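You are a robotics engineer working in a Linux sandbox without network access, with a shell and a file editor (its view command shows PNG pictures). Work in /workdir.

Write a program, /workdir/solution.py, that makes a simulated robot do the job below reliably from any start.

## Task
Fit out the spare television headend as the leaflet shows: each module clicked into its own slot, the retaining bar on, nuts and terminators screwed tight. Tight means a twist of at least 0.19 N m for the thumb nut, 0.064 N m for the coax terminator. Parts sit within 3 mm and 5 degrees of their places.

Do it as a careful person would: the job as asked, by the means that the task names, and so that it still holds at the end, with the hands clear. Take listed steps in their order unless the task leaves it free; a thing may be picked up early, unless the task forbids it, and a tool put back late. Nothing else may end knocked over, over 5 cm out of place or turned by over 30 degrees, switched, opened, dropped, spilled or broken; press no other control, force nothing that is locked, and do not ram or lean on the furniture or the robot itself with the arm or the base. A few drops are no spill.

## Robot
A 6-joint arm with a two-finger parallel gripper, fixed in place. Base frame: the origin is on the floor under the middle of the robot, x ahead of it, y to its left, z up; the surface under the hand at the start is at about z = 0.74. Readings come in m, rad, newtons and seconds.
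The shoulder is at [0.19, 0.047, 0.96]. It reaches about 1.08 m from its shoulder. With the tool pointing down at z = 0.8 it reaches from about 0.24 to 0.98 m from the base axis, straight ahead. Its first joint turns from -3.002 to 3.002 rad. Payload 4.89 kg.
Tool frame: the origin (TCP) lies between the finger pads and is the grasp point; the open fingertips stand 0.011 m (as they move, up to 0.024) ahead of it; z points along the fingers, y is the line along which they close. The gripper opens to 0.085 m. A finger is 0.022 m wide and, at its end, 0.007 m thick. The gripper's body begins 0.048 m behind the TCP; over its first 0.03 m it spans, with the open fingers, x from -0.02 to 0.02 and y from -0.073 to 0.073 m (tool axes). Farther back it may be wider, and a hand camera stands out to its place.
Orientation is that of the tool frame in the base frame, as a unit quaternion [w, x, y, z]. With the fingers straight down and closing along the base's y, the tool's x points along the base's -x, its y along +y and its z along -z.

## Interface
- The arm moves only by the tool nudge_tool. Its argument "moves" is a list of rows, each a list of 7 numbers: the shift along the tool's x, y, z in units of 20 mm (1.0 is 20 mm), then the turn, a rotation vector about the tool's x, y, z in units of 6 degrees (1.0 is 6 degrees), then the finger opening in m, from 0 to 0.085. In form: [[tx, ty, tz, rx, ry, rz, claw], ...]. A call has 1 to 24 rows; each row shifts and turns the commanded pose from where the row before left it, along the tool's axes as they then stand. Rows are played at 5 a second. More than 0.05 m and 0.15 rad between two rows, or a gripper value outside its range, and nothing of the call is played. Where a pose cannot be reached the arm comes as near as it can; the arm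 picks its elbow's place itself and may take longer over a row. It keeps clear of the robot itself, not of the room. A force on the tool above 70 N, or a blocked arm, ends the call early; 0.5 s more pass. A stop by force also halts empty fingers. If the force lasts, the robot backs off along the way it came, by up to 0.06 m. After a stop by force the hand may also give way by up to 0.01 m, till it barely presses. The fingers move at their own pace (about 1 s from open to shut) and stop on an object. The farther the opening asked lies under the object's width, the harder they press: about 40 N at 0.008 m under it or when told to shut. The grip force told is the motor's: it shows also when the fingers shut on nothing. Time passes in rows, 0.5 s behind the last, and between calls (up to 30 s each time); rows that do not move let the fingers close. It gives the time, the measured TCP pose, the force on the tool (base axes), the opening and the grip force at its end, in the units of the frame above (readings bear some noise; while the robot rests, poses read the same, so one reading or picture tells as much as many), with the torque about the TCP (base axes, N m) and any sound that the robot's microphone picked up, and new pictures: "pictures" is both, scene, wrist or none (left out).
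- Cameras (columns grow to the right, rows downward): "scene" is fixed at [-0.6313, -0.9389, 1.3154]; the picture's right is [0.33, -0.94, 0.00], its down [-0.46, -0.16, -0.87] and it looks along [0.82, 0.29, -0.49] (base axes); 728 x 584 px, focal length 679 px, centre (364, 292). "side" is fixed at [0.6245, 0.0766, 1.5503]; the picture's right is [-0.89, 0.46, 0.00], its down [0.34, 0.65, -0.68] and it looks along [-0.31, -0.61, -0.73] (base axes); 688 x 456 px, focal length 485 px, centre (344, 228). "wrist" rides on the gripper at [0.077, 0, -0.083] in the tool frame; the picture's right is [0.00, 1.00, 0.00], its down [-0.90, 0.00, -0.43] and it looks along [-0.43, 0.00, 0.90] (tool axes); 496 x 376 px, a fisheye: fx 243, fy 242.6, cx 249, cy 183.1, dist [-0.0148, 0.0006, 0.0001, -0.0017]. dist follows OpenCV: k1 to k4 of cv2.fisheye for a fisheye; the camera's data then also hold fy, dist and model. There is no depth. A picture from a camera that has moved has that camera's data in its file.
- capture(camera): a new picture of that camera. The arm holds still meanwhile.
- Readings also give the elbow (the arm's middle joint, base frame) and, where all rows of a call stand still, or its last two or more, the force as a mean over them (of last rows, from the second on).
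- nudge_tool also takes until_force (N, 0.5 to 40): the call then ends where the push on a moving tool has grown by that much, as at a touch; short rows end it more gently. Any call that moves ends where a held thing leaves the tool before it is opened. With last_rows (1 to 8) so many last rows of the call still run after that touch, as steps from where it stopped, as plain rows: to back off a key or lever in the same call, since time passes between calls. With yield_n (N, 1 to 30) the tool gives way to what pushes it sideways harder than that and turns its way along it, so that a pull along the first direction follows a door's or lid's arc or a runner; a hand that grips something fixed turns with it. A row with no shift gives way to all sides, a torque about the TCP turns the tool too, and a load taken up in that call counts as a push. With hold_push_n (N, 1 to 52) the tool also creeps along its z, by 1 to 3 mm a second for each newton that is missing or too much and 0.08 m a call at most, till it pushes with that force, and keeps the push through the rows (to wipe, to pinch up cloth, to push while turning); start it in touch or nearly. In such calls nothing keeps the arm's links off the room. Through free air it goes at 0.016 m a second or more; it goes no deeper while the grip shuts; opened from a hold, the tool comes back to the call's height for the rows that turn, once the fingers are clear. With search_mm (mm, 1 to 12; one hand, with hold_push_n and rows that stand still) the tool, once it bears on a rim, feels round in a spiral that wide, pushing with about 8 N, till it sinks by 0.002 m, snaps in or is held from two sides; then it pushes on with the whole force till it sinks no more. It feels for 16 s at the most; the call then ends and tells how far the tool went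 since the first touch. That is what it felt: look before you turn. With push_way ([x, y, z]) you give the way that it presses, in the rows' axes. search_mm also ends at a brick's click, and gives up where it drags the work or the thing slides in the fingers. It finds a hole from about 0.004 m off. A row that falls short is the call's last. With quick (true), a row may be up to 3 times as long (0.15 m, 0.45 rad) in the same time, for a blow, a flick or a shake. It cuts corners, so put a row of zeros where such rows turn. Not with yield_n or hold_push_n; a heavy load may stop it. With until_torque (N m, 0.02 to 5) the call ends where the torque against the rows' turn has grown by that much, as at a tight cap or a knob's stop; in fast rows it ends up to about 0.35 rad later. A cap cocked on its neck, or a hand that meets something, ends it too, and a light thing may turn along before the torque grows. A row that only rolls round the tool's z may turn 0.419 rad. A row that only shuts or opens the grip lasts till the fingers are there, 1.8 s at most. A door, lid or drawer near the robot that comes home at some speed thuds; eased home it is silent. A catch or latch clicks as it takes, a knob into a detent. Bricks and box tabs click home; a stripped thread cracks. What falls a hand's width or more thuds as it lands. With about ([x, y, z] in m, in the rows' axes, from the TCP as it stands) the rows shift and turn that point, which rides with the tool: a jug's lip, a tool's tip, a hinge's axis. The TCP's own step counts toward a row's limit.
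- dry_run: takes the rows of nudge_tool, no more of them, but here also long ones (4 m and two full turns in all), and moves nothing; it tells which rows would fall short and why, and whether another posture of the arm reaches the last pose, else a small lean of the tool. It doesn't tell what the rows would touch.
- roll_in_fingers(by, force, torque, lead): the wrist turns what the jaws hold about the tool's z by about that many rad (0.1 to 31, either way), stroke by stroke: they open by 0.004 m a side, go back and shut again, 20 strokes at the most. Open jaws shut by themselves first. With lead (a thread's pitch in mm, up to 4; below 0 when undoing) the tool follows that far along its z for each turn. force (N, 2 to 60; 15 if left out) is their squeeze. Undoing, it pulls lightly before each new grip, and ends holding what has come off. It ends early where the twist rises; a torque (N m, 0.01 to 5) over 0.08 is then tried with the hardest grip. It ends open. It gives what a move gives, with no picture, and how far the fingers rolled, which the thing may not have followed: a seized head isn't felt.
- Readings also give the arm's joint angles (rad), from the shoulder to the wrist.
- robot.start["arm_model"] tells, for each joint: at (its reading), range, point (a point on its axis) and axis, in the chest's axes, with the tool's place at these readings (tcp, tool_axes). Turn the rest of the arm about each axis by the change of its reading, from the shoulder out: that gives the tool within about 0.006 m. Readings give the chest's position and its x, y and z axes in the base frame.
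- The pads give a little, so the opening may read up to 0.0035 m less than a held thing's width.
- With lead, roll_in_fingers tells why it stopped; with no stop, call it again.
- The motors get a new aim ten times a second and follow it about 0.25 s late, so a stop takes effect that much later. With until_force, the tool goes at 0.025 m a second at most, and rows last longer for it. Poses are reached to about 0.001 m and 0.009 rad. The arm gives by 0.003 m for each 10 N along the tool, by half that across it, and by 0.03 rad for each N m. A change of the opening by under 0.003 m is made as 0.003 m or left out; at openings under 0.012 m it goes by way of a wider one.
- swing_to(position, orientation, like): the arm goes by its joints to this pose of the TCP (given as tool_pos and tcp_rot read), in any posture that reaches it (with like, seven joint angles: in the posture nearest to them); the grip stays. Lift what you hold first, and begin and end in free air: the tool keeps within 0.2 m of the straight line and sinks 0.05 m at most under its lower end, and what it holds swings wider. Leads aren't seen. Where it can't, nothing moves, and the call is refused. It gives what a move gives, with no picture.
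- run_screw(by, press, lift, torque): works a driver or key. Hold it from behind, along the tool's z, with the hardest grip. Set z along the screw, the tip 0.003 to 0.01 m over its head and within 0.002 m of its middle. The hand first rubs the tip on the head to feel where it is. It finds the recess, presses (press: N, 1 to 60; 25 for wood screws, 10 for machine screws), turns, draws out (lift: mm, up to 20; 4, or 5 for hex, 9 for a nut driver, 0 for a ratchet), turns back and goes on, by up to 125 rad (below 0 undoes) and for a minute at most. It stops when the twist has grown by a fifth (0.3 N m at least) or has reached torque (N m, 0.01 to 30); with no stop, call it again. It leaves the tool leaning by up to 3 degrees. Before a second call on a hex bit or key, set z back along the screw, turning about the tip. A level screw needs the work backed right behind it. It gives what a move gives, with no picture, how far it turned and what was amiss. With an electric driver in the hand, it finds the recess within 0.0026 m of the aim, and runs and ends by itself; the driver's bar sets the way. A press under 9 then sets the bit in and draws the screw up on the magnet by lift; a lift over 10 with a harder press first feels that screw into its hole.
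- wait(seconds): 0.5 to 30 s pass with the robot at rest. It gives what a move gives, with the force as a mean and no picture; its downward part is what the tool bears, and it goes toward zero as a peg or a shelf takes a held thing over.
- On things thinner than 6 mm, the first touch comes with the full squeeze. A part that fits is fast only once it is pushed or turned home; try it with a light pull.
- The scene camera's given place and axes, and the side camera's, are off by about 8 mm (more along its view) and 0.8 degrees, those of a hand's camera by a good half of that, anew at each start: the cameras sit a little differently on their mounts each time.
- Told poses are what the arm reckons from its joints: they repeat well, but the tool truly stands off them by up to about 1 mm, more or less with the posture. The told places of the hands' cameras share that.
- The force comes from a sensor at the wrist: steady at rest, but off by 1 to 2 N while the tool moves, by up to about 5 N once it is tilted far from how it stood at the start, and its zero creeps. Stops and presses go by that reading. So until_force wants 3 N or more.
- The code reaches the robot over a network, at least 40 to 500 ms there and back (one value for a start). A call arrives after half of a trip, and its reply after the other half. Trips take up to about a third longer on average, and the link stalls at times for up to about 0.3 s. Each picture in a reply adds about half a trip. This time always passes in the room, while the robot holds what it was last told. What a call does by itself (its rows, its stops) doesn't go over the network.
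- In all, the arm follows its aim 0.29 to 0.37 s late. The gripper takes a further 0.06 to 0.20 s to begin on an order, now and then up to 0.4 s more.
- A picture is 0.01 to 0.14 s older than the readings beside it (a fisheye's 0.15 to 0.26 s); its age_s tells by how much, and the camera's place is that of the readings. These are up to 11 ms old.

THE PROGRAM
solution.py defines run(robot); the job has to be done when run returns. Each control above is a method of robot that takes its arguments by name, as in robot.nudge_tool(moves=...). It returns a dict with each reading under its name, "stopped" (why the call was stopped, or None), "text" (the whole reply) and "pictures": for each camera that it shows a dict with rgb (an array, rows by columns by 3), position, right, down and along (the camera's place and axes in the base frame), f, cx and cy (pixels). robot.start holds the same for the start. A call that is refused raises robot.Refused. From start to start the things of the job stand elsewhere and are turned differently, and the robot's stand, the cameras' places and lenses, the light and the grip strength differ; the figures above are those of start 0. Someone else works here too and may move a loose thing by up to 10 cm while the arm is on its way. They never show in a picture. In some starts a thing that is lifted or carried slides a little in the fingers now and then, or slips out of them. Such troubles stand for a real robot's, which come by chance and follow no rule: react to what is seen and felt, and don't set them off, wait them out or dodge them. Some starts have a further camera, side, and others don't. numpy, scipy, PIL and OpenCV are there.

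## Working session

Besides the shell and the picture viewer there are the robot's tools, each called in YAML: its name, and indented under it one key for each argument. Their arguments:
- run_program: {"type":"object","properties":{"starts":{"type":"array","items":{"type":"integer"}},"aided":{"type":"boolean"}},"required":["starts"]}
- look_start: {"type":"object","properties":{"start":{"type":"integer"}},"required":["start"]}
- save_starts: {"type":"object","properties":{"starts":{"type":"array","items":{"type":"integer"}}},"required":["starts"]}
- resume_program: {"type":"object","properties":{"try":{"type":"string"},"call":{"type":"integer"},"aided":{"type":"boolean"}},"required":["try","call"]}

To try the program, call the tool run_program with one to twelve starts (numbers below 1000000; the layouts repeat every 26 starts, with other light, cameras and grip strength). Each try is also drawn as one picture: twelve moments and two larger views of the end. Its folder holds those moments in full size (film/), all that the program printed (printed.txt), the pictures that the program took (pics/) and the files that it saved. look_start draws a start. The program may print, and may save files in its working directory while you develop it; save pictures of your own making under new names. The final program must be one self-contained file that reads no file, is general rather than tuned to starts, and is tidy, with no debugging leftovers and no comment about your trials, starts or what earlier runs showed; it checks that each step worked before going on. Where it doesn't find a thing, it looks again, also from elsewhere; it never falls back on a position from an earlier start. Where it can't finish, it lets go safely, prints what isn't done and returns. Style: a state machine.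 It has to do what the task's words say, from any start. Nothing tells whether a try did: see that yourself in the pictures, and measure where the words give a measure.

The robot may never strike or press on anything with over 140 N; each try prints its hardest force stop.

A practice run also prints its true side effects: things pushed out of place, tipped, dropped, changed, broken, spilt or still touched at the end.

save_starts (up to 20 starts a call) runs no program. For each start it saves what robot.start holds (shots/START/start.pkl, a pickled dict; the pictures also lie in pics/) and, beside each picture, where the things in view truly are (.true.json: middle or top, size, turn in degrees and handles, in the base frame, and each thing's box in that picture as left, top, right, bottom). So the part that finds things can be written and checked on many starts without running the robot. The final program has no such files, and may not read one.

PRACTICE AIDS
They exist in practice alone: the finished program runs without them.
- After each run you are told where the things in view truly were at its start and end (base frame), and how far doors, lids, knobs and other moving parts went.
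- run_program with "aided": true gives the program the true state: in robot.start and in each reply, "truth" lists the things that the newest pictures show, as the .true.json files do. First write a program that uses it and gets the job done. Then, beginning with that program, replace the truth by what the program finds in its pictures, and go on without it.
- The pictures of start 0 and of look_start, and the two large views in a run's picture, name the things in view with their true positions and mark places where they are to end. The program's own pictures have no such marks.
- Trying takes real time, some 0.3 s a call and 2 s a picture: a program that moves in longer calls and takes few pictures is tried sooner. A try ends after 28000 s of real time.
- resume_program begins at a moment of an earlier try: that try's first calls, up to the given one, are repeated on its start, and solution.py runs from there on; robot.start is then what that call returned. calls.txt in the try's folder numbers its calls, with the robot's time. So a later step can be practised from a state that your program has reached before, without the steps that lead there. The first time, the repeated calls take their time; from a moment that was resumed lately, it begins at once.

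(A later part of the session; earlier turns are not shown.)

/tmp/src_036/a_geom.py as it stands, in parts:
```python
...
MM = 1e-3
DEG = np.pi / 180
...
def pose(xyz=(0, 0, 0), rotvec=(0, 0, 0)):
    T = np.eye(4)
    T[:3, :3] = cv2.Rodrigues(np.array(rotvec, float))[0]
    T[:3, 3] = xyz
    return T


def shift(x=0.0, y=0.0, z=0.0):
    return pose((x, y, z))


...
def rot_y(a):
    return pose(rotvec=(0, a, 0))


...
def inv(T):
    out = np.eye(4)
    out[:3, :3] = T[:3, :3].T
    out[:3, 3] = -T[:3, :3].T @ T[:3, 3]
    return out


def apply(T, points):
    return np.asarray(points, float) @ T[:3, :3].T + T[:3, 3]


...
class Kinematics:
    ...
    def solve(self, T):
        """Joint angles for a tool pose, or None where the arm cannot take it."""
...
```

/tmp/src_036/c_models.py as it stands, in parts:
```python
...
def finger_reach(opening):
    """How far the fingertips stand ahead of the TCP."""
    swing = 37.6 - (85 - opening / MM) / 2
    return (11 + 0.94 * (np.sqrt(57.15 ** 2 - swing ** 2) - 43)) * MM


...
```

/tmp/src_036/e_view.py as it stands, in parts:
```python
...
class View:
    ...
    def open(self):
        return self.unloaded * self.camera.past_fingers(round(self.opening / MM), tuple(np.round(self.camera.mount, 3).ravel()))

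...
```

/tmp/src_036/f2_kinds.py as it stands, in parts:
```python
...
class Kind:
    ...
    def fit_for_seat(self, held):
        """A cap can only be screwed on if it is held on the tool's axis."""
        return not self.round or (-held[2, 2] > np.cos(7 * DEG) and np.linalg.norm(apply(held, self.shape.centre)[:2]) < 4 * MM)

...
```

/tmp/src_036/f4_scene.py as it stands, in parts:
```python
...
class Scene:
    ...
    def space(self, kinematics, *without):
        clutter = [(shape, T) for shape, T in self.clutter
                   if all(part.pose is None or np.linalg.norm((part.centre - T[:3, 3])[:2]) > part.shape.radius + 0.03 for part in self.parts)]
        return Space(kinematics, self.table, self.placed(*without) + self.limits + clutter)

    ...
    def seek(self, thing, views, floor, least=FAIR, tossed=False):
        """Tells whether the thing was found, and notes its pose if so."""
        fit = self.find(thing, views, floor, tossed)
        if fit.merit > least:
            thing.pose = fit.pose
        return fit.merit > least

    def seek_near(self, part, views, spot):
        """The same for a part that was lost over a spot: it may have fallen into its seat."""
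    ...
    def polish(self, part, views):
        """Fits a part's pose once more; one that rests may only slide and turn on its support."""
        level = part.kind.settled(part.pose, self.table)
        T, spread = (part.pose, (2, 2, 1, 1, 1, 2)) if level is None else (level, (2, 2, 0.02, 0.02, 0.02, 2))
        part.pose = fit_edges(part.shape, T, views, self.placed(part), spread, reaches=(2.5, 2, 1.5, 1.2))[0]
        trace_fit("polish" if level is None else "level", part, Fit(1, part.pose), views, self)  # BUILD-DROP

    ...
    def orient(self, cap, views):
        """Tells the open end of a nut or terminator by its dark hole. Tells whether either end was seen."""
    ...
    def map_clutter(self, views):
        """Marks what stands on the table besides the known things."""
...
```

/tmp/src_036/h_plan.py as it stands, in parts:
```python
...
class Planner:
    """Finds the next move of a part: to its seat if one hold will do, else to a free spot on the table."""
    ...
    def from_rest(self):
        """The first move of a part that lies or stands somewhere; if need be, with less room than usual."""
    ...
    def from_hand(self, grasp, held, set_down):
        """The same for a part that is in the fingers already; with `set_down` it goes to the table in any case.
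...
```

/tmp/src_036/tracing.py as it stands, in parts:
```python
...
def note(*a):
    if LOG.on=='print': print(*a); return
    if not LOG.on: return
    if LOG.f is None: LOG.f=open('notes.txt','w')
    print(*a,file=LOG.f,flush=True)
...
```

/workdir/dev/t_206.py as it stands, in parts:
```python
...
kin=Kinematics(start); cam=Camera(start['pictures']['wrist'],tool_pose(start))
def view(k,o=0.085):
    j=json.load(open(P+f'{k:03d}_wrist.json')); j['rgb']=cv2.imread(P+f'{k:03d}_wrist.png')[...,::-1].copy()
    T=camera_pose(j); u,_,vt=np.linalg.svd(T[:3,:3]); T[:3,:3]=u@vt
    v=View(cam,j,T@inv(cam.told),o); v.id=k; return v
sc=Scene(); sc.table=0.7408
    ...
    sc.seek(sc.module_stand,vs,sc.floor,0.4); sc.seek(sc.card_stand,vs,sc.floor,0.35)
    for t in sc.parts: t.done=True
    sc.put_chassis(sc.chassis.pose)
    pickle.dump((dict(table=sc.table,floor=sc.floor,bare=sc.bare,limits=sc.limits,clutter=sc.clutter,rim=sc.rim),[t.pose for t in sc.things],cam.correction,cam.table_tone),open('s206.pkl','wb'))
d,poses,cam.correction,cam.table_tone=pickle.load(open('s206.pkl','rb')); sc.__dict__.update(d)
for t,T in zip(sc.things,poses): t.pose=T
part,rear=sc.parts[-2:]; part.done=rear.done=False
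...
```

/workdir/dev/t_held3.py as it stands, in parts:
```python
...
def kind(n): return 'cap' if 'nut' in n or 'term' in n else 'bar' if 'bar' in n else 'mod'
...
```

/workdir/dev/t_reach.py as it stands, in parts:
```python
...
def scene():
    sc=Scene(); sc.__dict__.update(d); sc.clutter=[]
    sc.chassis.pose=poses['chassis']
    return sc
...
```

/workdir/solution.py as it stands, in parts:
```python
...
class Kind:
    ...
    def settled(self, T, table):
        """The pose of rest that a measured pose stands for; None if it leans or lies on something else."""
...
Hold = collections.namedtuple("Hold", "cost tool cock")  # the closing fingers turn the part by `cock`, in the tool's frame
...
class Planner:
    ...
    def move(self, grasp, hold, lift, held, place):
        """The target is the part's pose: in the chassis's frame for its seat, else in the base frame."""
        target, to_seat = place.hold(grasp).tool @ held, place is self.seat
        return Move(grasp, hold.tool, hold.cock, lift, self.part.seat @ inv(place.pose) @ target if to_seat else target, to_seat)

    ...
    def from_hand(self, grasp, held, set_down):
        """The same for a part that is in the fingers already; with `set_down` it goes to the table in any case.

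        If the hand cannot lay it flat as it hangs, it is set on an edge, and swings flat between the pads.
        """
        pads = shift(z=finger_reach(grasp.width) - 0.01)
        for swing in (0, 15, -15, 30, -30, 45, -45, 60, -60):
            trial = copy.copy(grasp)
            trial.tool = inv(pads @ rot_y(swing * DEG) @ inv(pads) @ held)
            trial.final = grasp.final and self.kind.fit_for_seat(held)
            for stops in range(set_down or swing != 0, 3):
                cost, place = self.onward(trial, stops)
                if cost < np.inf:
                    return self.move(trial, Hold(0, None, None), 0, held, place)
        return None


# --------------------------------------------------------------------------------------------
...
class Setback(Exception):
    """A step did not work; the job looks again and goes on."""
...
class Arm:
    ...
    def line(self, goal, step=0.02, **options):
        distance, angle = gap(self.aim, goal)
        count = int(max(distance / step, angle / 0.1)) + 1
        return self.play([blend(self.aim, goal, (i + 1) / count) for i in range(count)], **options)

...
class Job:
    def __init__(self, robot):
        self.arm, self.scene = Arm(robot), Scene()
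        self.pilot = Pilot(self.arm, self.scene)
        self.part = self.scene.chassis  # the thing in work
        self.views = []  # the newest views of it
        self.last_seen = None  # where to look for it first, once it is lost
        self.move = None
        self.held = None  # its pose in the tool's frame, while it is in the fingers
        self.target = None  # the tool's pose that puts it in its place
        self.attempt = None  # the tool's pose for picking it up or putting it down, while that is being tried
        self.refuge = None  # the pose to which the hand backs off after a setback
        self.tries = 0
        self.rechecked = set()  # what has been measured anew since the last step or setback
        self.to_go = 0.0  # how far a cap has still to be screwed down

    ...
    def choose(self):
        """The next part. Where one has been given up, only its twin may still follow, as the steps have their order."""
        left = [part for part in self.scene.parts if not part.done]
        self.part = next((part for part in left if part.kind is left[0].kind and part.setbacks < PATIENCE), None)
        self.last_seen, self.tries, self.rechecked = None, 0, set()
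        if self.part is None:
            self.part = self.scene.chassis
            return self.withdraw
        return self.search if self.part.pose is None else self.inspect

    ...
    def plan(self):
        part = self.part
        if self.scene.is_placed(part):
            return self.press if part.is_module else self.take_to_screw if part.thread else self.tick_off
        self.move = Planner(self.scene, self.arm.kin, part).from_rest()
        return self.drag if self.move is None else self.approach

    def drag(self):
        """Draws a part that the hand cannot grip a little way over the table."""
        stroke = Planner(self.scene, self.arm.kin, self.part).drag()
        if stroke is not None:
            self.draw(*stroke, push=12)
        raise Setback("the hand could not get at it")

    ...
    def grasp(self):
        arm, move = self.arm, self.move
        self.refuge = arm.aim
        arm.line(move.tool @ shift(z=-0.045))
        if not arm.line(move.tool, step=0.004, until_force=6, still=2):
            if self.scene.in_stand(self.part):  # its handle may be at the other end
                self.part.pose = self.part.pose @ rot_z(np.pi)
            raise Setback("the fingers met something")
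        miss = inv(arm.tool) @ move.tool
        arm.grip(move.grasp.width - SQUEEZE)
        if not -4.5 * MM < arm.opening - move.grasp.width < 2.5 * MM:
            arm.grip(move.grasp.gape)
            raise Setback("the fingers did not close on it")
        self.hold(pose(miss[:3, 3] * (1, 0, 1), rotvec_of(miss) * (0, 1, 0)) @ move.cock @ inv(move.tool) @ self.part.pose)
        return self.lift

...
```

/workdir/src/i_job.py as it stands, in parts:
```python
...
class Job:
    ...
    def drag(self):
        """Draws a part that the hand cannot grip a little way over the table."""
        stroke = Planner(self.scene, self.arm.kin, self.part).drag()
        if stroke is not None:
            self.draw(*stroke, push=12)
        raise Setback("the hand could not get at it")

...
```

```bash
cd /workdir/dev && sed -n 342,400p ../src/f4_scene.py | cut -c1-190; rm -f s206.pkl; python - <<'EOF'
s=open('t_206.py').read()
s=s.replace("    for t in sc.parts: t.done=True\n","    for t in sc.parts:\n        if 'card' not in t.name: sc.seek(t,vs,sc.floor)\n    sc.map_clutter(vs)\n    for t in sc.parts: t.done=True\n")
open('t_206.py','w').write(s)
EOF
OMP_NUM_THREADS=1 timeout 400 python t_206.py 2>&1 | cut -c1-250 | tail -24
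```

```text
    def map_table(self, views):
        """Finds the table's far edge and the leaflet, by where the table shows bare."""
        plane = self.chassis.pose
        self.floor = grid(plane, 0.85, 0.6)
        shown = [sample(view.shows("table") * view.open, view.project(self.floor)) for view in views]
        bare = cv2.morphologyEx(np.uint8(np.max(shown, axis=0) > 0.6), cv2.MORPH_OPEN, np.ones((3, 3), np.uint8))
        _, labels, sizes, _ = cv2.connectedComponentsWithStats(bare)
        top = np.argwhere(labels == 1 + sizes[1:, cv2.CC_STAT_AREA].argmax())[:, ::-1].astype(np.int32)
        self.top = cv2.fillConvexPoly(np.zeros_like(bare), cv2.convexHull(top), 1) > 0
        self.rim = ConvexHull(self.floor[self.top][:, :2]).equations
        far = apply(inv(plane), self.floor[self.top])[:, 1].max() / MM
        self.limits = [(Shape(box(4000, (far, far + 900), (0, 1500))), plane), (Shape(box(3000, 3000, (0, 125))), plane)]

        half = self.easel.shape.high[0]
        inner = [(x, y, 0) for x in np.linspace(-1, 1, 15) * (half - 0.008) for y in (0.008, 0.03, 0.08)]
        outer = [(x, y, 0) for x in np.linspace(-half, half, 15) for y in (-0.008, -0.03)]
        outer += [(side * (half + x), y, 0) for side in (-1, 1) for x in (0.008, 0.03) for y in (0.01, 0.04, 0.07)]
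        blurred = cv2.GaussianBlur(np.float32(bare), (0, 0), 1)
        free = self.top & (abs(apply(inv(plane), self.floor)[..., 1]) > 0.12)  # the chassis leaves much the same mark
        best = Fit(0.0, None)
        for turn in np.arange(-60, 61, 2) * DEG:
            kernel = np.zeros((121, 121), np.float32)
            for points, sign in ((inner, -1), (outer, 1)):
                x, y, _ = np.round(apply(rot_z(turn), points) / CELL).astype(int).T + 60
                kernel[y, x] = sign / len(points)
            match = cv2.filter2D(blurred, -1, kernel, borderType=cv2.BORDER_CONSTANT) * free
            peak = np.unravel_index(match.argmax(), match.shape)
            best = best_fit(best, Fit(match[peak], shift(*self.floor[peak]) @ rot_z(yaw_of(plane) + turn)))
        trace_fit("footprint", self.easel, best, views, self)  # BUILD-DROP
        if best.merit > FAIR:
            self.easel.pose = fit_edges(self.easel.shape, best.pose, views, self.placed(self.easel), (4, 4, 0.4, 0.1, 0.1, 1))[0]

    def map_clutter(self, views):
        """Marks what stands on the table besides the known things."""
        sightings = [Sighting(view, "table", self.placed()) for view in views]
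        seen, bare = np.sum([s.at(apply(s.back, self.floor + 2 * MM * UP)) for s in sightings], axis=0)
        clutter = cv2.morphologyEx(np.uint8((seen > 0.5) & (bare < 0.3) & self.top), cv2.MORPH_OPEN, np.ones((5, 5), np.uint8))
        self.bare = CELL * cv2.distanceTransform(np.uint8(self.top & (clutter == 0)), cv2.DIST_L2, 3)
        self.limits, self.clutter = self.limits[:1], []
        for outline in cv2.findContours(clutter, cv2.RETR_EXTERNAL, cv2.CHAIN_APPROX_SIMPLE)[0]:
            middle, size, angle = cv2.minAreaRect(self.floor[outline[:, 0, 1], outline[:, 0, 0], :2].astype(np.float32))
            if min(size) > 0.035:
                self.clutter.append((Shape(box(size[0] / MM + 10, size[1] / MM + 10, (0, 130))), shift(*middle, self.table) @ rot_z(angle * DEG)))
  find blank filler 0.65 at[-516,-22,12] tilt89 cpu20
  find fan module 0.86 at[458,111,18] tilt89 cpu21
  find retaining bar 0.83 at[-56,-137,7] tilt0 cpu23
  find left thumb nut 0.90 at[345,-58,8] tilt0 cpu24
  find right thumb nut 0.85 at[93,-255,8] tilt0 cpu26
  find front terminator 0.88 at[126,114,7] tilt90 cpu27
  find rear terminator 0.89 at[284,-78,7] tilt90 cpu28
0.7392039721259037 [ 0.348 -0.838  0.739]
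  held front terminator 0.77 at[168,-221,36] tilt6 slid[1.6,0.9,0.1][-0.0,-5.7,0.0] cpu29
[[-0.995  0.     0.1   -0.001]
 [-0.     1.    -0.     0.001]
 [-0.1   -0.    -0.995  0.029]
 [ 0.     0.     0.     1.   ]] True
[[-1.     0.     0.     0.   ]
 [ 0.     1.     0.     0.   ]
 [ 0.     0.    -1.     0.029]
 [ 0.     0.     0.     1.   ]]
start room 0.02488922794084525 [-1.498  0.489  1.953  2.443  1.573 -0.444]
  from hand cost 0.97 stops 1 swing 0
False [ 0.232 -0.545  0.793] [-0.     0.1   -0.995] [-1.504  0.52   1.866  2.286  1.565  0.067] 0.025000000000000022 True 1.1598533129999993 0.07349969199999862
  from hand cost 0.97 stops 1 swing 0
False [ 0.233 -0.545  0.793] [-0.05   0.086 -0.995] [-1.481  0.523  1.864  2.296  1.613 -0.432] 0.025000000000000022 True 1.46841036 0.0632673429999997
  from hand cost 0.97 stops 1 swing 0
False [ 0.346 -0.432  0.793] [-0.     0.1   -0.995] [-1.263  0.424  2.036  2.364  1.541  0.307] 0.025000000000000022 True 1.3919180030000007 0.08393849000000131
```

```bash
cd /workdir/dev && cat > t_206b.py <<'EOF'
from t_206 import *
mode=sys.argv[1]
g=part.kind.grasps[0]; exp=inv(g.tool)
if mode=='hand':
    v=view(644,0.0145); space=sc.space(kin); q=kin.solve(v.tool)
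    for dx,dz,sw in ((4,-4,0),(0,-3,-9),(0,-9,0)):
        held=pose((dx*MM,0,dz*MM))@exp@shift(z=.01)@rot_y(sw*DEG)@shift(z=-.01)
        t0=time.process_time(); mv=Planner(sc,kin,part).from_hand(g,held,False); print(dx,dz,sw,part.kind.fit_for_seat(held),None if mv is None else (mv.to_seat,mv.target[:3,3],(mv.target@inv(held))[:3,2]),round(time.process_time()-t0),flush=True)
else:
    vs=[view(k) for k in (408,409,411,413)]
    print(sc.seek_near(part,vs,np.array([0.45,-0.8,sc.table]))); sc.orient(part,vs); sc.polish(part,vs); print(part.centre)
    t0=time.process_time(); mv=Planner(sc,kin,part).from_rest(); print('tips',apply(mv.tool,(0,0,finger_reach(0.02)))[2]-sc.table,time.process_time()-t0,flush=True)
    for i in range(2):
        t0=time.process_time(); st=Planner(sc,kin,part).drag(); print('drag',None if st is None else (st[0][:3,2],st[1]),time.process_time()-t0,flush=True)
        part.pose=shift(*st[1])@part.pose
        mv=Planner(sc,kin,part).from_rest(); print('tips',apply(mv.tool,(0,0,finger_reach(0.02)))[2]-sc.table)
EOF
export OMP_NUM_THREADS=1; (timeout 200 python t_206b.py hand > /tmp/o1.txt 2>&1 &) ; timeout 200 python t_206b.py rest 2>&1 | cut -c1-200 | tail; sleep 20; cat /tmp/o1.txt | cut -c1-200
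```

```text
  level front terminator 1.00 at[215,140,7] tilt90 moved 0.0 cpu2
[ 0.455 -0.83   0.746]
  plan cost 4.06 stops 2 grasp 15 w20 lift 0.025 TIGHT
tips 0.010294014369278237 29.127610727
drag (array([ 0.147, -0.309, -0.94 ]), array([0.03 , 0.052, 0.   ])) 3.086253176000003
  plan cost 3.08 stops 2 grasp 29 w20 lift 0.025
tips 0.007294014369278234
drag (array([ 0.,  0., -1.]), array([0.052, 0.03 , 0.   ])) 5.834272102
  plan cost 3.24 stops 2 grasp 29 w20 lift 0.025
tips 0.007294014369278234
4 -4 0 False None 29
0 -3 -9 False None 34
0 -9 0 True None 33
```

```bash
cd /workdir && cp -r src /tmp/src_038 && python - <<'EOF'
def sub(f,a,b):
    s=open(f'src/{f}.py').read(); assert s.count(a)==1,(f,a,s.count(a)); open(f'src/{f}.py','w').write(s.replace(a,b))
sub('h_plan','''        If the hand cannot lay it flat as it hangs, it is set on an edge, and swings flat between the pads.
        """
        pads = shift(z=finger_reach(grasp.width) - 0.01)
        for swing in (0, 15, -15, 30, -30, 45, -45, 60, -60):
            trial = copy.copy(grasp)
            trial.tool = inv(pads @ rot_y(swing * DEG) @ inv(pads) @ held)
            trial.final = grasp.final and self.kind.fit_for_seat(held)
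            for stops in range(set_down or swing != 0, 3):
                cost, place = self.onward(trial, stops)
                if cost < np.inf:
                    note(f"  from hand cost {cost:.2f} stops {stops} swing {swing}")  # BUILD-DROP
                    return self.move(trial, Hold(0, None, None), 0, held, place)
''','''        If the hand cannot lay it flat as it hangs, it is set on an edge, and swings flat between the pads.
        If it sits too deep between them for that, the fingertips meet the table first.
        """
        pads = shift(z=finger_reach(grasp.width) - 0.01)
        for deep, swing in itertools.product((0, 6, 12), (0, 15, -15, 30, -30, 45, -45, 60, -60)):
            actual = copy.copy(grasp)
            actual.tool = inv(shift(z=deep * MM) @ pads @ rot_y(swing * DEG) @ inv(pads) @ held)
            actual.final = grasp.final and self.kind.fit_for_seat(held)
            for stops in range(any((set_down, deep, swing)), 3):
                cost, place = self.onward(actual, stops)
                if cost < np.inf:
                    note(f"  from hand cost {cost:.2f} stops {stops} swing {swing} deep {deep}")  # BUILD-DROP
                    return self.move(actual, Hold(0, None, None), 0, held, place)
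''')
sub('i_job','''        self.tries = 0
        self.rechecked''','''        self.tries = 0
        self.misses = 0  # grasps in a row that came to nothing
        self.rechecked''')
sub('i_job','self.last_seen, self.tries, self.rechecked = None, 0, set()','self.last_seen, self.tries, self.misses, self.rechecked = None, 0, 0, set()')
sub('i_job','''        self.move = Planner(self.scene, self.arm.kin, part).from_rest()
''','''        if self.misses >= 2 and part.kind.round and part.kind.settled(part.pose, self.scene.table) is not None:
            return self.drag
        self.move = Planner(self.scene, self.arm.kin, part).from_rest()
''')
sub('i_job','''        stroke = Planner(self.scene, self.arm.kin, self.part).drag()
''','''        self.misses = 0
        stroke = Planner(self.scene, self.arm.kin, self.part).drag()
''')
sub('i_job','''        self.refuge = arm.aim
        arm.line(move.tool @ shift(z=-0.045))
''','''        self.refuge = arm.aim
        self.misses += 1
        arm.line(move.tool @ shift(z=-0.045))
''')
sub('i_job','''            raise Setback("the fingers did not close on it")
''','''            raise Setback("the fingers did not close on it")
        self.misses = 0
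''')
EOF
cd dev; export OMP_NUM_THREADS=1; sed -i 's/((4,-4,0),(0,-3,-9),(0,-9,0))/eval(sys.argv[2])/' t_206b.py
(timeout 250 python t_206b.py hand "((4,-4,0),(0,-3,-9))" > /tmp/o1.txt 2>&1 &) ; timeout 250 python t_206b.py hand "((0,-9,0),(0,0,0))" 2>&1 | cut -c1-200; sleep 8; cut -c1-200 /tmp/o1.txt; cd ..; python dev/build.py final && python dev/lint.py | head -4; diff /tmp/final_038.py solution.py
```

```text
  from hand cost 1.13 stops 1 swing 0 deep 6
0 -9 0 True (False, array([ 0.233, -0.543,  0.745]), array([ 0.,  0., -1.])) 38
  from hand cost 0.47 stops 0 swing 0 deep 0
0 0 0 True (True, array([ 0.166, -0.016,  0.095]), array([ 0.,  0., -1.])) 0
  from hand cost 0.72 stops 1 swing 0 deep 6
4 -4 0 False (False, array([ 0.233, -0.543,  0.745]), array([ 0.,  0., -1.])) 34
2341 lines
unused top run
undefined top k
longest line 157 over 140: 9
['def open(self):', 'print("Not done: " + ", ".join(left) if left else "The headend is fitted out.")', 'print(f"{part.name}: {trouble}")']
1605a1606
>         If it sits too deep between them for that, the fingertips meet the table first.
1608,1613c1609,1614
<         for swing in (0, 15, -15, 30, -30, 45, -45, 60, -60):
<             trial = copy.copy(grasp)
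<             trial.tool = inv(pads @ rot_y(swing * DEG) @ inv(pads) @ held)
<             trial.final = grasp.final and self.kind.fit_for_seat(held)
<             for stops in range(set_down or swing != 0, 3):
<                 cost, place = self.onward(trial, stops)
---
>         for deep, swing in itertools.product((0, 6, 12), (0, 15, -15, 30, -30, 45, -45, 60, -60)):
>             actual = copy.copy(grasp)
>             actual.tool = inv(shift(z=deep * MM) @ pads @ rot_y(swing * DEG) @ inv(pads) @ held)
>             actual.final = grasp.final and self.kind.fit_for_seat(held)
>             for stops in range(any((set_down, deep, swing)), 3):
>                 cost, place = self.onward(actual, stops)
1615c1616
<                     return self.move(trial, Hold(0, None, None), 0, held, place)
---
>                     return self.move(actual, Hold(0, None, None), 0, held, place)
1817a1819
>         self.misses = 0  # grasps in a row that came to nothing
1915c1917
<         self.last_seen, self.tries, self.rechecked = None, 0, set()
---
>         self.last_seen, self.tries, self.misses, self.rechecked = None, 0, 0, set()
1976a1979,1980
>         if self.misses >= 2 and part.kind.round and part.kind.settled(part.pose, self.scene.table) is not None:
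>             return self.drag
1981a1986
>         self.misses = 0
2018a2024
>         self.misses += 1
2028a2035
>         self.misses = 0
```

```bash
cd /workdir && sleep 20; cut -c1-200 /tmp/o1.txt; cp solution.py /tmp/final_040.py; python -c "import ast;ast.parse(open('solution.py').read())"; grep -c -E "BUILD-DROP|note\(|trace_" solution.py
```

```text
  from hand cost 0.72 stops 1 swing 0 deep 6
4 -4 0 False (False, array([ 0.233, -0.543,  0.745]), array([ 0.,  0., -1.])) 34
  from hand cost 0.78 stops 1 swing 0 deep 6
0 -3 -9 False (False, array([ 0.233, -0.544,  0.745]), array([ 0.   ,  0.156, -0.988])) 34
0
```

run_program:
  starts: [206,211,212,215,216,217,218,219,220,221,222,223]
  aided: false

```text
start 206: the program ran to its end; ended at 1971 s after 460 calls; force stops 0; side effects: none; picture: runs/041_start206/film.png
truly, at the start (base frame, m): retaining bar middle [0.451, -0.443, 0.747], turned -133.0 degrees; power module middle [0.138, -0.633, 0.763], turned -180.0 degrees; fan module middle [0.263, -0.982, 0.758], turned 85.0 degrees; channel card middle [0.853, -0.398, 0.799], turned -117.0 degrees; channel card middle [0.734, -0.39, 0.799], turned -117.0 degrees; channel card middle [0.873, -0.357, 0.799], turned -117.0 degrees; channel card middle [0.796, -0.267, 0.799], turned -117.0 degrees; channel card middle [0.832, -0.44, 0.799], turned -117.0 degrees; channel card middle [0.775, -0.308, 0.799], turned -117.0 degrees; blank filler middle [0.858, -0.199, 0.752], turned 118.0 degrees; thumb nut middle [0.262, -0.464, 0.748], turned 2.0 degrees; thumb nut middle [0.223, -0.784, 0.748], turned -101.0 degrees; coax terminator middle [0.252, -0.726, 0.747], turned -167.0 degrees; coax terminator middle [0.501, -0.749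, 0.747], turned -12.0 degrees; headend chassis middle [0.509, -0.58, 0.799], turned -135.0 degrees
truly, at the end (base frame, m): retaining bar middle [0.496, -0.531, 0.843], turned -135.0 degrees; power module middle [0.604, -0.482, 0.806], turned -135.0 degrees; fan module middle [0.445, -0.641, 0.806], turned -135.0 degrees; channel card middle [0.578, -0.509, 0.805], turned -135.0 degrees; channel card middle [0.56, -0.527, 0.805], turned -135.0 degrees; channel card middle [0.541, -0.545, 0.805], turned -135.0 degrees; channel card middle [0.523, -0.564, 0.805], turned -135.0 degrees; channel card middle [0.505, -0.582, 0.805], turned -135.0 degrees; channel card middle [0.486, -0.6, 0.805], turned -135.0 degrees; blank filler middle [0.468, -0.619, 0.809], turned -135.0 degrees; thumb nut middle [0.39, -0.636, 0.858], turned -90.0 degrees; thumb nut middle [0.602, -0.425, 0.858], turned -135.0 degrees; coax terminator middle [0.41, -0.715, 0.845], turned 102.0 degrees; coax terminator middle [0.381, -0.686, 0.845], turned -125.0 degrees; headend chassis middle [0.509, -0.58, 0.799], turned -135.0 degrees; module stand middle [0.348, -0.84, 0.758], turned -135.0 degrees
The headend is fitted out.

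start 211: the program ran to its end; ended at 1846 s after 438 calls; force stops 0; side effects: none; picture: runs/041_start211/film.png
truly, at the start (base frame, m): retaining bar middle [0.541, 0.534, 0.747], turned 154.0 degrees; power module middle [0.691, 0.008, 0.763], turned -179.0 degrees; fan module middle [0.555, 0.136, 0.758], turned -57.0 degrees; channel card middle [0.303, 0.777, 0.799], turned -30.0 degrees; channel card middle [0.288, 0.659, 0.799], turned -30.0 degrees; channel card middle [0.263, 0.8, 0.799], turned -30.0 degrees; channel card middle [0.168, 0.727, 0.799], turned -30.0 degrees; channel card middle [0.343, 0.754, 0.799], turned -30.0 degrees; channel card middle [0.208, 0.704, 0.799], turned -30.0 degrees; blank filler middle [0.198, 0.501, 0.752], turned 134.0 degrees; thumb nut middle [0.377, 0.373, 0.748], turned 160.0 degrees; thumb nut middle [0.615, 0.208, 0.748], turned 158.0 degrees; coax terminator middle [0.742, 0.384, 0.747], turned 134.0 degrees; coax terminator middle [0.472, 0.193, 0.747], turned -64.0 degrees; module stand middle [0.698, 0.278, 0.758], turned -45.0 degrees; headend chassis middle [0.438, 0.439, 0.799], turned -45.0 degrees
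truly, at the end (base frame, m): retaining bar middle [0.389, 0.426, 0.843], turned -45.0 degrees; power module middle [0.341, 0.533, 0.806], turned -45.0 degrees; fan module middle [0.5, 0.374, 0.806], turned -45.0 degrees; channel card middle [0.367, 0.507, 0.805], turned -45.0 degrees; channel card middle [0.385, 0.489, 0.805], turned -45.0 degrees; channel card middle [0.404, 0.471, 0.805], turned -45.0 degrees; channel card middle [0.422, 0.452, 0.805], turned -45.0 degrees; channel card middle [0.441, 0.434, 0.805], turned -45.0 degrees; channel card middle [0.459, 0.416, 0.805], turned -45.0 degrees; blank filler middle [0.477, 0.397, 0.809], turned -45.0 degrees; thumb nut middle [0.283, 0.531, 0.858], turned -156.0 degrees; thumb nut middle [0.495, 0.32, 0.858], turned 57.0 degrees; coax terminator middle [0.574, 0.34, 0.845], turned 132.0 degrees; coax terminator middle [0.544, 0.31, 0.845], turned 164.0 degrees; headend chassis middle [0.438, 0.439, 0.799], turned -45.0 degrees; module stand middle [0.698, 0.278, 0.758], turned -45.0 degrees
The headend is fitted out.

start 212: the program ran to its end; ended at 1985 s after 473 calls; force stops 0; side effects: none; picture: runs/041_start212/film.png
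truly, at the start (base frame, m): retaining bar middle [0.652, -0.579, 0.747], turned 52.0 degrees; power module middle [0.429, -0.89, 0.763], turned -107.0 degrees; fan module middle [0.186, -0.997, 0.758], turned -124.0 degrees; channel card middle [0.652, -0.413, 0.799], turned -137.0 degrees; channel card middle [0.544, -0.363, 0.799], turned -137.0 degrees; channel card middle [0.686, -0.381, 0.799], turned -137.0 degrees; channel card middle [0.645, -0.269, 0.799], turned -137.0 degrees; channel card middle [0.619, -0.444, 0.799], turned -137.0 degrees; channel card middle [0.611, -0.301, 0.799], turned -137.0 degrees; blank filler middle [0.455, -0.321, 0.752], turned 140.0 degrees; thumb nut middle [0.231, -0.49, 0.748], turned -160.0 degrees; thumb nut middle [0.187, -0.813, 0.748], turned -69.0 degrees; coax terminator middle [0.05, -0.828, 0.747], turned 105.0 degrees; coax terminator middle [0.028, -0.875, 0.747], turned -170.0 degrees; headend chassis middle [0.474, -0.615, 0.799], turned -135.0 degrees
truly, at the end (base frame, m): retaining bar middle [0.461, -0.566, 0.843], turned 45.0 degrees; power module middle [0.568, -0.517, 0.806], turned -135.0 degrees; fan module middle [0.41, -0.677, 0.806], turned -135.0 degrees; channel card middle [0.543, -0.544, 0.805], turned -135.0 degrees; channel card middle [0.524, -0.562, 0.805], turned -135.0 degrees; channel card middle [0.506, -0.581, 0.805], turned -135.0 degrees; channel card middle [0.488, -0.599, 0.805], turned -135.0 degrees; channel card middle [0.469, -0.617, 0.805], turned -135.0 degrees; channel card middle [0.451, -0.636, 0.805], turned -135.0 degrees; blank filler middle [0.432, -0.654, 0.809], turned -135.0 degrees; thumb nut middle [0.566, -0.46, 0.858], turned 134.0 degrees; thumb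 nut middle [0.355, -0.672, 0.858], turned -136.0 degrees; coax terminator middle [0.345, -0.721, 0.845], turned -160.0 degrees; coax terminator middle [0.375, -0.751, 0.845], turned 84.0 degrees; headend chassis middle [0.474, -0.615, 0.799], turned -135.0 degrees; module stand middle [0.313, -0.875, 0.758], turned -135.0 degrees
fan module: it slipped out of the fingers
The headend is fitted out.

start 215: the program ran to its end; ended at 2068 s after 489 calls; force stops 0; side effects: none; picture: runs/041_start215/film.png
truly, at the start (base frame, m): retaining bar middle [0.688, -0.577, 0.747], turned 55.0 degrees; power module middle [0.318, -0.463, 0.763], turned -158.0 degrees; fan module middle [0.202, -0.915, 0.758], turned 117.0 degrees; channel card middle [0.722, -0.308, 0.799], turned -148.0 degrees; channel card middle [0.625, -0.239, 0.799], turned -148.0 degrees; channel card middle [0.761, -0.284, 0.799], turned -148.0 degrees; channel card middle [0.743, -0.166, 0.799], turned -148.0 degrees; channel card middle [0.683, -0.332, 0.799], turned -148.0 degrees; channel card middle [0.703, -0.19, 0.799], turned -148.0 degrees; blank filler middle [0.576, -0.15, 0.752], turned -139.0 degrees; thumb nut middle [0.05, -0.696, 0.748], turned 25.0 degrees; thumb nut middle [0.295, -0.654, 0.748], turned 35.0 degrees; coax terminator middle [0.514, -0.666, 0.747], turned 164.0 degrees; coax terminator middle [0.496, -0.745, 0.747], turned 145.0 degrees; headend chassis middle [0.509, -0.509, 0.799], turned -135.0 degrees; card stand middle [0.714, -0.251, 0.758], turned -148.0 degrees
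truly, at the end (base frame, m): retaining bar middle [0.496, -0.46, 0.843], turned 45.0 degrees; power module middle [0.604, -0.411, 0.806], turned -135.0 degrees; fan module middle [0.445, -0.571, 0.806], turned -135.0 degrees; channel card middle [0.578, -0.438, 0.805], turned -135.0 degrees; channel card middle [0.56, -0.456, 0.805], turned -135.0 degrees; channel card middle [0.541, -0.474, 0.805], turned -135.0 degrees; channel card middle [0.523, -0.493, 0.805], turned -135.0 degrees; channel card middle [0.505, -0.511, 0.805], turned -135.0 degrees; channel card middle [0.486, -0.53, 0.805], turned -135.0 degrees; blank filler middle [0.468, -0.548, 0.809], turned -135.0 degrees; thumb nut middle [0.39, -0.566, 0.858], turned 66.0 degrees; thumb nut middle [0.602, -0.354, 0.858], turned -31.0 degrees; coax terminator middle [0.41, -0.645, 0.845], turned -76.0 degrees; coax terminator middle [0.38, -0.615, 0.845], turned 29.0 degrees; headend chassis middle [0.509, -0.509, 0.799], turned -135.0 degrees; module stand middle [0.348, -0.769, 0.758], turned -135.0 degrees
The headend is fitted out.

start 216: the program ran to its end; ended at 1702 s after 426 calls; force stops 0; side effects: none; picture: runs/041_start216/film.png
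truly, at the start (base frame, m): retaining bar middle [0.407, 0.308, 0.747], turned -102.0 degrees; power module middle [0.82, 0.346, 0.763], turned 112.0 degrees; fan module middle [0.572, -0.107, 0.758], turned -61.0 degrees; channel card middle [0.648, 0.643, 0.799], turned -83.0 degrees; channel card middle [0.544, 0.584, 0.799], turned -83.0 degrees; channel card middle [0.642, 0.689, 0.799], turned -83.0 degrees; channel card middle [0.527, 0.721, 0.799], turned -83.0 degrees; channel card middle [0.653, 0.597, 0.799], turned -83.0 degrees; channel card middle [0.533, 0.675, 0.799], turned -83.0 degrees; blank filler middle [0.442, 0.532, 0.752], turned 44.0 degrees; thumb nut middle [0.583, 0.083, 0.748], turned -103.0 degrees; thumb nut middle [0.868, 0.217, 0.748], turned -13.0 degrees; coax terminator middle [0.921, -0.012, 0.747], turned -23.0 degrees; coax terminator middle [0.686, -0.053, 0.747], turned -151.0 degrees; headend chassis middle [0.67, 0.35, 0.799], turned -90.0 degrees; module stand middle [0.74, 0.052, 0.758], turned -90.0 degrees
truly, at the end (base frame, m): retaining bar middle [0.626, 0.375, 0.843], turned -90.0 degrees; power module middle [0.668, 0.486, 0.806], turned -90.0 degrees; fan module middle [0.668, 0.261, 0.806], turned -90.0 degrees; channel card middle [0.669, 0.449, 0.805], turned -90.0 degrees; channel card middle [0.669, 0.423, 0.805], turned -90.0 degrees; channel card middle [0.669, 0.397, 0.805], turned -90.0 degrees; channel card middle [0.669, 0.371, 0.805], turned -90.0 degrees; channel card middle [0.668, 0.345, 0.805], turned -90.0 degrees; channel card middle [0.668, 0.319, 0.805], turned -90.0 degrees; blank filler middle [0.668, 0.293, 0.809], turned -90.0 degrees; thumb nut middle [0.626, 0.226, 0.858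], turned -18.0 degrees; thumb nut middle [0.626, 0.525, 0.858], turned 23.0 degrees; coax terminator middle [0.696, 0.184, 0.845], turned -164.0 degrees; coax terminator middle [0.654, 0.184, 0.845], turned -17.0 degrees; headend chassis middle [0.67, 0.35, 0.799], turned -90.0 degrees; module stand middle [0.74, 0.052, 0.758], turned -90.0 degrees
The headend is fitted out.

start 217: the program ran to its end; ended at 1846 s after 444 calls; force stops 0; side effects: none; picture: runs/041_start217/film.png
truly, at the start (base frame, m): retaining bar middle [0.355, 0.388, 0.747], turned 114.0 degrees; power module middle [0.738, 0.12, 0.763], turned -30.0 degrees; fan module middle [0.483, -0.16, 0.758], turned -175.0 degrees; channel card middle [0.733, 0.562, 0.799], turned -91.0 degrees; channel card middle [0.623, 0.517, 0.799], turned -91.0 degrees; channel card middle [0.734, 0.608, 0.799], turned -91.0 degrees; channel card middle [0.624, 0.655, 0.799], turned -91.0 degrees; channel card middle [0.733, 0.516, 0.799], turned -91.0 degrees; channel card middle [0.624, 0.609, 0.799], turned -91.0 degrees; blank filler middle [0.359, 0.462, 0.761], turned 18.0 degrees; thumb nut middle [0.583, -0.188, 0.748], turned 111.0 degrees; thumb nut middle [0.455, 0.135, 0.748], turned 164.0 degrees; coax terminator middle [0.754, -0.013, 0.747], turned -63.0 degrees; coax terminator middle [0.277, -0.065, 0.747], turned -107.0 degrees
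truly, at the end (base frame, m): retaining bar middle [0.526, 0.275, 0.843], turned 90.0 degrees; power module middle [0.568, 0.386, 0.806], turned -90.0 degrees; fan module middle [0.568, 0.161, 0.806], turned -90.0 degrees; channel card middle [0.568, 0.349, 0.805], turned -90.0 degrees; channel card middle [0.568, 0.323, 0.805], turned -90.0 degrees; channel card middle [0.568, 0.297, 0.805], turned -90.0 degrees; channel card middle [0.568, 0.271, 0.805], turned -90.0 degrees; channel card middle [0.568, 0.245, 0.805], turned -90.0 degrees; channel card middle [0.568, 0.219, 0.805], turned -90.0 degrees; blank filler middle [0.568, 0.193, 0.809], turned -90.0 degrees; thumb nut middle [0.526, 0.126, 0.858], turned 146.0 degrees; thumb nut middle [0.526, 0.425, 0.858], turned -125.0 degrees; coax terminator middle [0.554, 0.084, 0.845], turned 94.0 degrees; coax terminator middle [0.596, 0.084, 0.845], turned 68.0 degrees; headend chassis middle [0.57, 0.25, 0.799], turned -90.0 degrees; module stand middle [0.64, -0.048, 0.758], turned -90.0 degrees
fan module: it is not where it was
The headend is fitted out.

start 218: the program ran to its end; ended at 2099 s after 414 calls; force stops 0; side effects: none; picture: runs/041_start218/film.png
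truly, at the start (base frame, m): retaining bar middle [0.506, -0.088, 0.747], turned -79.0 degrees; power module middle [0.729, -0.566, 0.763], turned -62.0 degrees; fan module middle [0.783, -0.235, 0.758], turned 29.0 degrees; channel card middle [0.714, 0.232, 0.799], turned -102.0 degrees; channel card middle [0.597, 0.21, 0.799], turned -102.0 degrees; channel card middle [0.724, 0.277, 0.799], turned -102.0 degrees; channel card middle [0.626, 0.345, 0.799], turned -102.0 degrees; channel card middle [0.705, 0.187, 0.799], turned -102.0 degrees; channel card middle [0.617, 0.3, 0.799], turned -102.0 degrees; blank filler middle [0.768, 0.057, 0.752], turned 62.0 degrees; thumb nut middle [0.425, -0.196, 0.748], turned 127.0 degrees; thumb nut middle [0.724, -0.057, 0.748], turned 57.0 degrees; coax terminator middle [0.781, -0.343, 0.747], turned -108.0 degrees; coax terminator middle [0.373, -0.306, 0.747], turned 113.0 degrees; headend chassis middle [0.62, -0.1, 0.799], turned -90.0 degrees; module stand middle [0.69, -0.398, 0.758], turned -90.0 degrees
truly, at the end (base frame, m): retaining bar middle [0.506, -0.088, 0.747], turned -79.0 degrees; power module middle [0.618, 0.036, 0.806], turned -90.0 degrees; fan module middle [0.783, -0.235, 0.758], turned 29.0 degrees; channel card middle [0.704, 0.234, 0.799], turned -102.0 degrees; channel card middle [0.597, 0.21, 0.799], turned -102.0 degrees; channel card middle [0.724, 0.277, 0.799], turned -102.0 degrees; channel card middle [0.626, 0.345, 0.799], turned -102.0 degrees; channel card middle [0.705, 0.187, 0.799], turned -102.0 degrees; channel card middle [0.617, 0.3, 0.799], turned -102.0 degrees; blank filler middle [0.768, 0.057, 0.752], turned 62.0 degrees; thumb nut middle [0.425, -0.196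, 0.748], turned 127.0 degrees; thumb nut middle [0.724, -0.057, 0.748], turned 57.0 degrees; coax terminator middle [0.781, -0.343, 0.747], turned -108.0 degrees; coax terminator middle [0.373, -0.306, 0.747], turned 113.0 degrees; headend chassis middle [0.62, -0.1, 0.799], turned -90.0 degrees; module stand middle [0.69, -0.398, 0.758], turned -90.0 degrees
orange card: it slipped out of the fingers
orange card: it is not in sight
orange card: it is not in sight
orange card: it is not in sight
orange card: it is not in sight
orange card: it is not in sight
orange card: it is not in sight
orange card: it is not in sight
orange card: it is not in sight
orange card: it is not in sight
orange card: it is not in sight
orange card: it is not in sight
orange card: it is not in sight
orange card: it is not in sight
orange card: it is not in sight
orange card: it is not in sight
orange card: it is not in sight
orange card: it is not in sight
Not done: orange card, blue card, white card, green card, purple card, yellow card, blank filler, fan module, retaining bar, left thumb nut, right thumb nut, front terminator, rear terminator

start 219: the program ran to its end; ended at 1850 s after 470 calls; force stops 0; side effects: none; picture: runs/041_start219/film.png
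truly, at the start (base frame, m): retaining bar middle [0.61, 0.409, 0.747], turned -43.0 degrees; power module middle [0.984, 0.133, 0.763], turned -84.0 degrees; fan module middle [0.773, 0.181, 0.758], turned -74.0 degrees; channel card middle [0.464, 0.654, 0.799], turned -43.0 degrees; channel card middle [0.423, 0.542, 0.799], turned -43.0 degrees; channel card middle [0.431, 0.685, 0.799], turned -43.0 degrees; channel card middle [0.322, 0.636, 0.799], turned -43.0 degrees; channel card middle [0.498, 0.622, 0.799], turned -43.0 degrees; channel card middle [0.356, 0.604, 0.799], turned -43.0 degrees; blank filler middle [0.274, 0.711, 0.752], turned 105.0 degrees; thumb nut middle [0.63, 0.246, 0.748], turned 85.0 degrees; thumb nut middle [0.681, 0.272, 0.748], turned 157.0 degrees; coax terminator middle [1.076, 0.209, 0.747], turned 32.0 degrees; coax terminator middle [0.726, 0.064, 0.747], turned -113.0 degrees; headend chassis middle [0.686, 0.474, 0.799], turned -45.0 degrees
truly, at the end (base frame, m): retaining bar middle [0.637, 0.46, 0.843], turned -45.0 degrees; power module middle [0.588, 0.569, 0.806], turned -45.0 degrees; fan module middle [0.747, 0.409, 0.806], turned -45.0 degrees; channel card middle [0.615, 0.543, 0.805], turned -45.0 degrees; channel card middle [0.633, 0.524, 0.805], turned -45.0 degrees; channel card middle [0.652, 0.506, 0.805], turned -45.0 degrees; channel card middle [0.67, 0.488, 0.805], turned -45.0 degrees; channel card middle [0.688, 0.469, 0.805], turned -45.0 degrees; channel card middle [0.707, 0.451, 0.805], turned -45.0 degrees; blank filler middle [0.725, 0.432, 0.809], turned -45.0 degrees; thumb nut middle [0.743, 0.355, 0.858], turned 52.0 degrees; thumb nut middle [0.531, 0.566, 0.858], turned 77.0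 degrees; coax terminator middle [0.822, 0.375, 0.845], turned -105.0 degrees; coax terminator middle [0.792, 0.345, 0.845], turned 40.0 degrees; headend chassis middle [0.686, 0.474, 0.799], turned -45.0 degrees; module stand middle [0.946, 0.313, 0.758], turned -45.0 degrees
The headend is fitted out.

start 220: the program ran to its end; ended at 2126 s after 509 calls; force stops 0; side effects: none; picture: runs/041_start220/film.png
truly, at the start (base frame, m): retaining bar middle [0.512, -0.361, 0.747], turned 90.0 degrees; power module middle [0.821, -0.607, 0.763], turned 167.0 degrees; fan module middle [0.827, -0.374, 0.758], turned 35.0 degrees; channel card middle [0.732, 0.006, 0.799], turned -90.0 degrees; channel card middle [0.622, -0.041, 0.799], turned -90.0 degrees; channel card middle [0.731, 0.052, 0.799], turned -90.0 degrees; channel card middle [0.621, 0.097, 0.799], turned -90.0 degrees; channel card middle [0.732, -0.04, 0.799], turned -90.0 degrees; channel card middle [0.621, 0.051, 0.799], turned -90.0 degrees; blank filler middle [0.763, -0.115, 0.752], turned -19.0 degrees; thumb nut middle [0.553, -0.589, 0.748], turned 117.0 degrees; thumb nut middle [0.483, -0.596, 0.748], turned 101.0 degrees; coax terminator middle [0.706, -0.422, 0.747], turned 48.0 degrees; coax terminator middle [0.423, -0.717, 0.747], turned -94.0 degrees; headend chassis middle [0.62, -0.3, 0.799], turned -90.0 degrees
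truly, at the end (base frame, m): retaining bar middle [0.575, -0.275, 0.843], turned -90.0 degrees; power module middle [0.618, -0.164, 0.806], turned -90.0 degrees; fan module middle [0.618, -0.389, 0.806], turned -90.0 degrees; channel card middle [0.618, -0.201, 0.805], turned -90.0 degrees; channel card middle [0.618, -0.227, 0.805], turned -90.0 degrees; channel card middle [0.618, -0.253, 0.805], turned -90.0 degrees; channel card middle [0.618, -0.279, 0.805], turned -90.0 degrees; channel card middle [0.618, -0.305, 0.805], turned -90.0 degrees; channel card middle [0.618, -0.331, 0.805], turned -90.0 degrees; blank filler middle [0.618, -0.357, 0.809], turned -90.0 degrees; thumb nut middle [0.576, -0.424, 0.858], turned 53.0 degrees; thumb nut middle [0.575, -0.125, 0.858], turned 58.0 degrees; coax terminator middle [0.646, -0.466, 0.845], turned -49.0 degrees; coax terminator middle [0.604, -0.466, 0.845], turned 103.0 degrees; headend chassis middle [0.62, -0.3, 0.799], turned -90.0 degrees; module stand middle [0.69, -0.597, 0.758], turned -90.0 degrees
power module: it is not where it was
rear terminator: it slipped out of the fingers
The headend is fitted out.

start 221: the program ran to its end; ended at 1992 s after 514 calls; force stops 0; side effects: none; picture: runs/041_start221/film.png
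truly, at the start (base frame, m): retaining bar middle [0.224, -0.51, 0.747], turned 55.0 degrees; power module middle [0.061, -0.979, 0.763], turned -7.0 degrees; fan module middle [-0.009, -0.811, 0.758], turned -114.0 degrees; channel card middle [0.595, -0.371, 0.799], turned -123.0 degrees; channel card middle [0.478, -0.35, 0.799], turned -123.0 degrees; channel card middle [0.62, -0.332, 0.799], turned -123.0 degrees; channel card middle [0.552, -0.234, 0.799], turned -123.0 degrees; channel card middle [0.571, -0.41, 0.799], turned -123.0 degrees; channel card middle [0.528, -0.273, 0.799], turned -123.0 degrees; blank filler middle [0.52, -0.638, 0.752], turned 138.0 degrees; thumb nut middle [0.117, -0.755, 0.748], turned -100.0 degrees; thumb nut middle [0.395, -0.69, 0.748], turned 135.0 degrees; coax terminator middle [0.24, -0.962, 0.747], turned -54.0 degrees; coax terminator middle [0.384, -0.85, 0.747], turned 34.0 degrees; card stand middle [0.563, -0.323, 0.758], turned -123.0 degrees; headend chassis middle [0.332, -0.615, 0.799], turned -135.0 degrees
truly, at the end (base frame, m): retaining bar middle [0.318, -0.566, 0.843], turned 45.0 degrees; power module middle [0.427, -0.517, 0.806], turned -135.0 degrees; fan module middle [0.268, -0.677, 0.806], turned -135.0 degrees; channel card middle [0.401, -0.544, 0.805], turned -135.0 degrees; channel card middle [0.383, -0.562, 0.805], turned -135.0 degrees; channel card middle [0.364, -0.58, 0.805], turned -135.0 degrees; channel card middle [0.346, -0.599, 0.805], turned -135.0 degrees; channel card middle [0.328, -0.617, 0.805], turned -135.0 degrees; channel card middle [0.309, -0.636, 0.805], turned -135.0 degrees; blank filler middle [0.291, -0.654, 0.809], turned -135.0 degrees; thumb nut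 middle [0.425, -0.46, 0.858], turned -145.0 degrees; thumb nut middle [0.214, -0.672, 0.858], turned -171.0 degrees; coax terminator middle [0.233, -0.751, 0.845], turned 88.0 degrees; coax terminator middle [0.204, -0.721, 0.845], turned 56.0 degrees; headend chassis middle [0.332, -0.615, 0.799], turned -135.0 degrees; module stand middle [0.172, -0.875, 0.758], turned -135.0 degrees
power module: it slipped out of the fingers
power module: it slipped out of the fingers
front terminator: it slipped out of the fingers
The headend is fitted out.

start 222: the program ran to its end; ended at 1950 s after 453 calls; force stops 0; side effects: none; picture: runs/041_start222/film.png
truly, at the start (base frame, m): retaining bar middle [0.595, -0.057, 0.747], turned -97.0 degrees; power module middle [0.866, -0.563, 0.763], turned 121.0 degrees; fan module middle [0.722, -0.481, 0.758], turned -129.0 degrees; channel card middle [0.885, 0.213, 0.799], turned -86.0 degrees; channel card middle [0.778, 0.16, 0.799], turned -86.0 degrees; channel card middle [0.882, 0.259, 0.799], turned -86.0 degrees; channel card middle [0.769, 0.297, 0.799], turned -86.0 degrees; channel card middle [0.888, 0.167, 0.799], turned -86.0 degrees; channel card middle [0.772, 0.251, 0.799], turned -86.0 degrees; blank filler middle [0.628, 0.213, 0.752], turned -107.0 degrees; thumb nut middle [0.547, -0.385, 0.748], turned -84.0 degrees; thumb nut middle [0.624, -0.295, 0.748], turned -142.0 degrees; coax terminator middle [0.9, -0.252, 0.747], turned -125.0 degrees; coax terminator middle [0.544, -0.537, 0.747], turned -14.0 degrees
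truly, at the end (base frame, m): retaining bar middle [0.726, -0.075, 0.843], turned -90.0 degrees; power module middle [0.768, 0.036, 0.806], turned -90.0 degrees; fan module middle [0.768, -0.189, 0.806], turned -90.0 degrees; channel card middle [0.768, -0.001, 0.805], turned -90.0 degrees; channel card middle [0.768, -0.027, 0.805], turned -90.0 degrees; channel card middle [0.768, -0.053, 0.805], turned -90.0 degrees; channel card middle [0.768, -0.079, 0.805], turned -90.0 degrees; channel card middle [0.768, -0.105, 0.805], turned -90.0 degrees; channel card middle [0.768, -0.131, 0.805], turned -90.0 degrees; blank filler middle [0.768, -0.157, 0.809], turned -90.0 degrees; thumb nut middle [0.726, -0.224, 0.858], turned -162.0 degrees; thumb nut middle [0.726, 0.075, 0.858], turned 160.0 degrees; coax terminator middle [0.754, -0.266, 0.845], turned 101.0 degrees; coax terminator middle [0.796, -0.266, 0.845], turned -85.0 degrees; headend chassis middle [0.77, -0.1, 0.799], turned -90.0 degrees; module stand middle [0.84, -0.398, 0.758], turned -90.0 degrees
The headend is fitted out.

start 223: the program ran to its end; ended at 2102 s after 498 calls; force stops 0; side effects: none; picture: runs/041_start223/film.png
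truly, at the start (base frame, m): retaining bar middle [0.373, 0.306, 0.747], turned 121.0 degrees; power module middle [0.606, 0.058, 0.763], turned -7.0 degrees; fan module middle [0.892, 0.316, 0.758], turned 116.0 degrees; channel card middle [0.398, 0.695, 0.799], turned -29.0 degrees; channel card middle [0.384, 0.576, 0.799], turned -29.0 degrees; channel card middle [0.358, 0.717, 0.799], turned -29.0 degrees; channel card middle [0.264, 0.644, 0.799], turned -29.0 degrees; channel card middle [0.438, 0.672, 0.799], turned -29.0 degrees; channel card middle [0.304, 0.621, 0.799], turned -29.0 degrees; blank filler middle [0.374, 0.364, 0.76], turned 31.0 degrees; thumb nut middle [0.951, -0.028, 0.748], turned -125.0 degrees; thumb nut middle [0.83, 0.073, 0.748], turned 96.0 degrees; coax terminator middle [0.726, 0.192, 0.747], turned 143.0 degrees; coax terminator middle [0.756, 0.059, 0.747], turned 99.0 degrees; headend chassis middle [0.58, 0.368, 0.799], turned -45.0 degrees; module stand middle [0.84, 0.207, 0.758], turned -45.0 degrees
truly, at the end (base frame, m): retaining bar middle [0.53, 0.355, 0.843], turned 135.0 degrees; power module middle [0.482, 0.463, 0.806], turned -45.0 degrees; fan module middle [0.641, 0.304, 0.806], turned -45.0 degrees; channel card middle [0.509, 0.437, 0.805], turned -45.0 degrees; channel card middle [0.527, 0.418, 0.805], turned -45.0 degrees; channel card middle [0.545, 0.4, 0.805], turned -45.0 degrees; channel card middle [0.563, 0.381, 0.805], turned -45.0 degrees; channel card middle [0.582, 0.363, 0.805], turned -45.0 degrees; channel card middle [0.601, 0.345, 0.805], turned -45.0 degrees; blank filler middle [0.619, 0.327, 0.809], turned -45.0 degrees; thumb nut middle [0.636, 0.249, 0.858], turned 163.0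 degrees; thumb nut middle [0.425, 0.46, 0.858], turned 5.0 degrees; coax terminator middle [0.686, 0.239, 0.845], turned 150.0 degrees; coax terminator middle [0.716, 0.269, 0.845], turned -142.0 degrees; headend chassis middle [0.58, 0.368, 0.799], turned -45.0 degrees; module stand middle [0.84, 0.207, 0.758], turned -45.0 degrees
The headend is fitted out.
```

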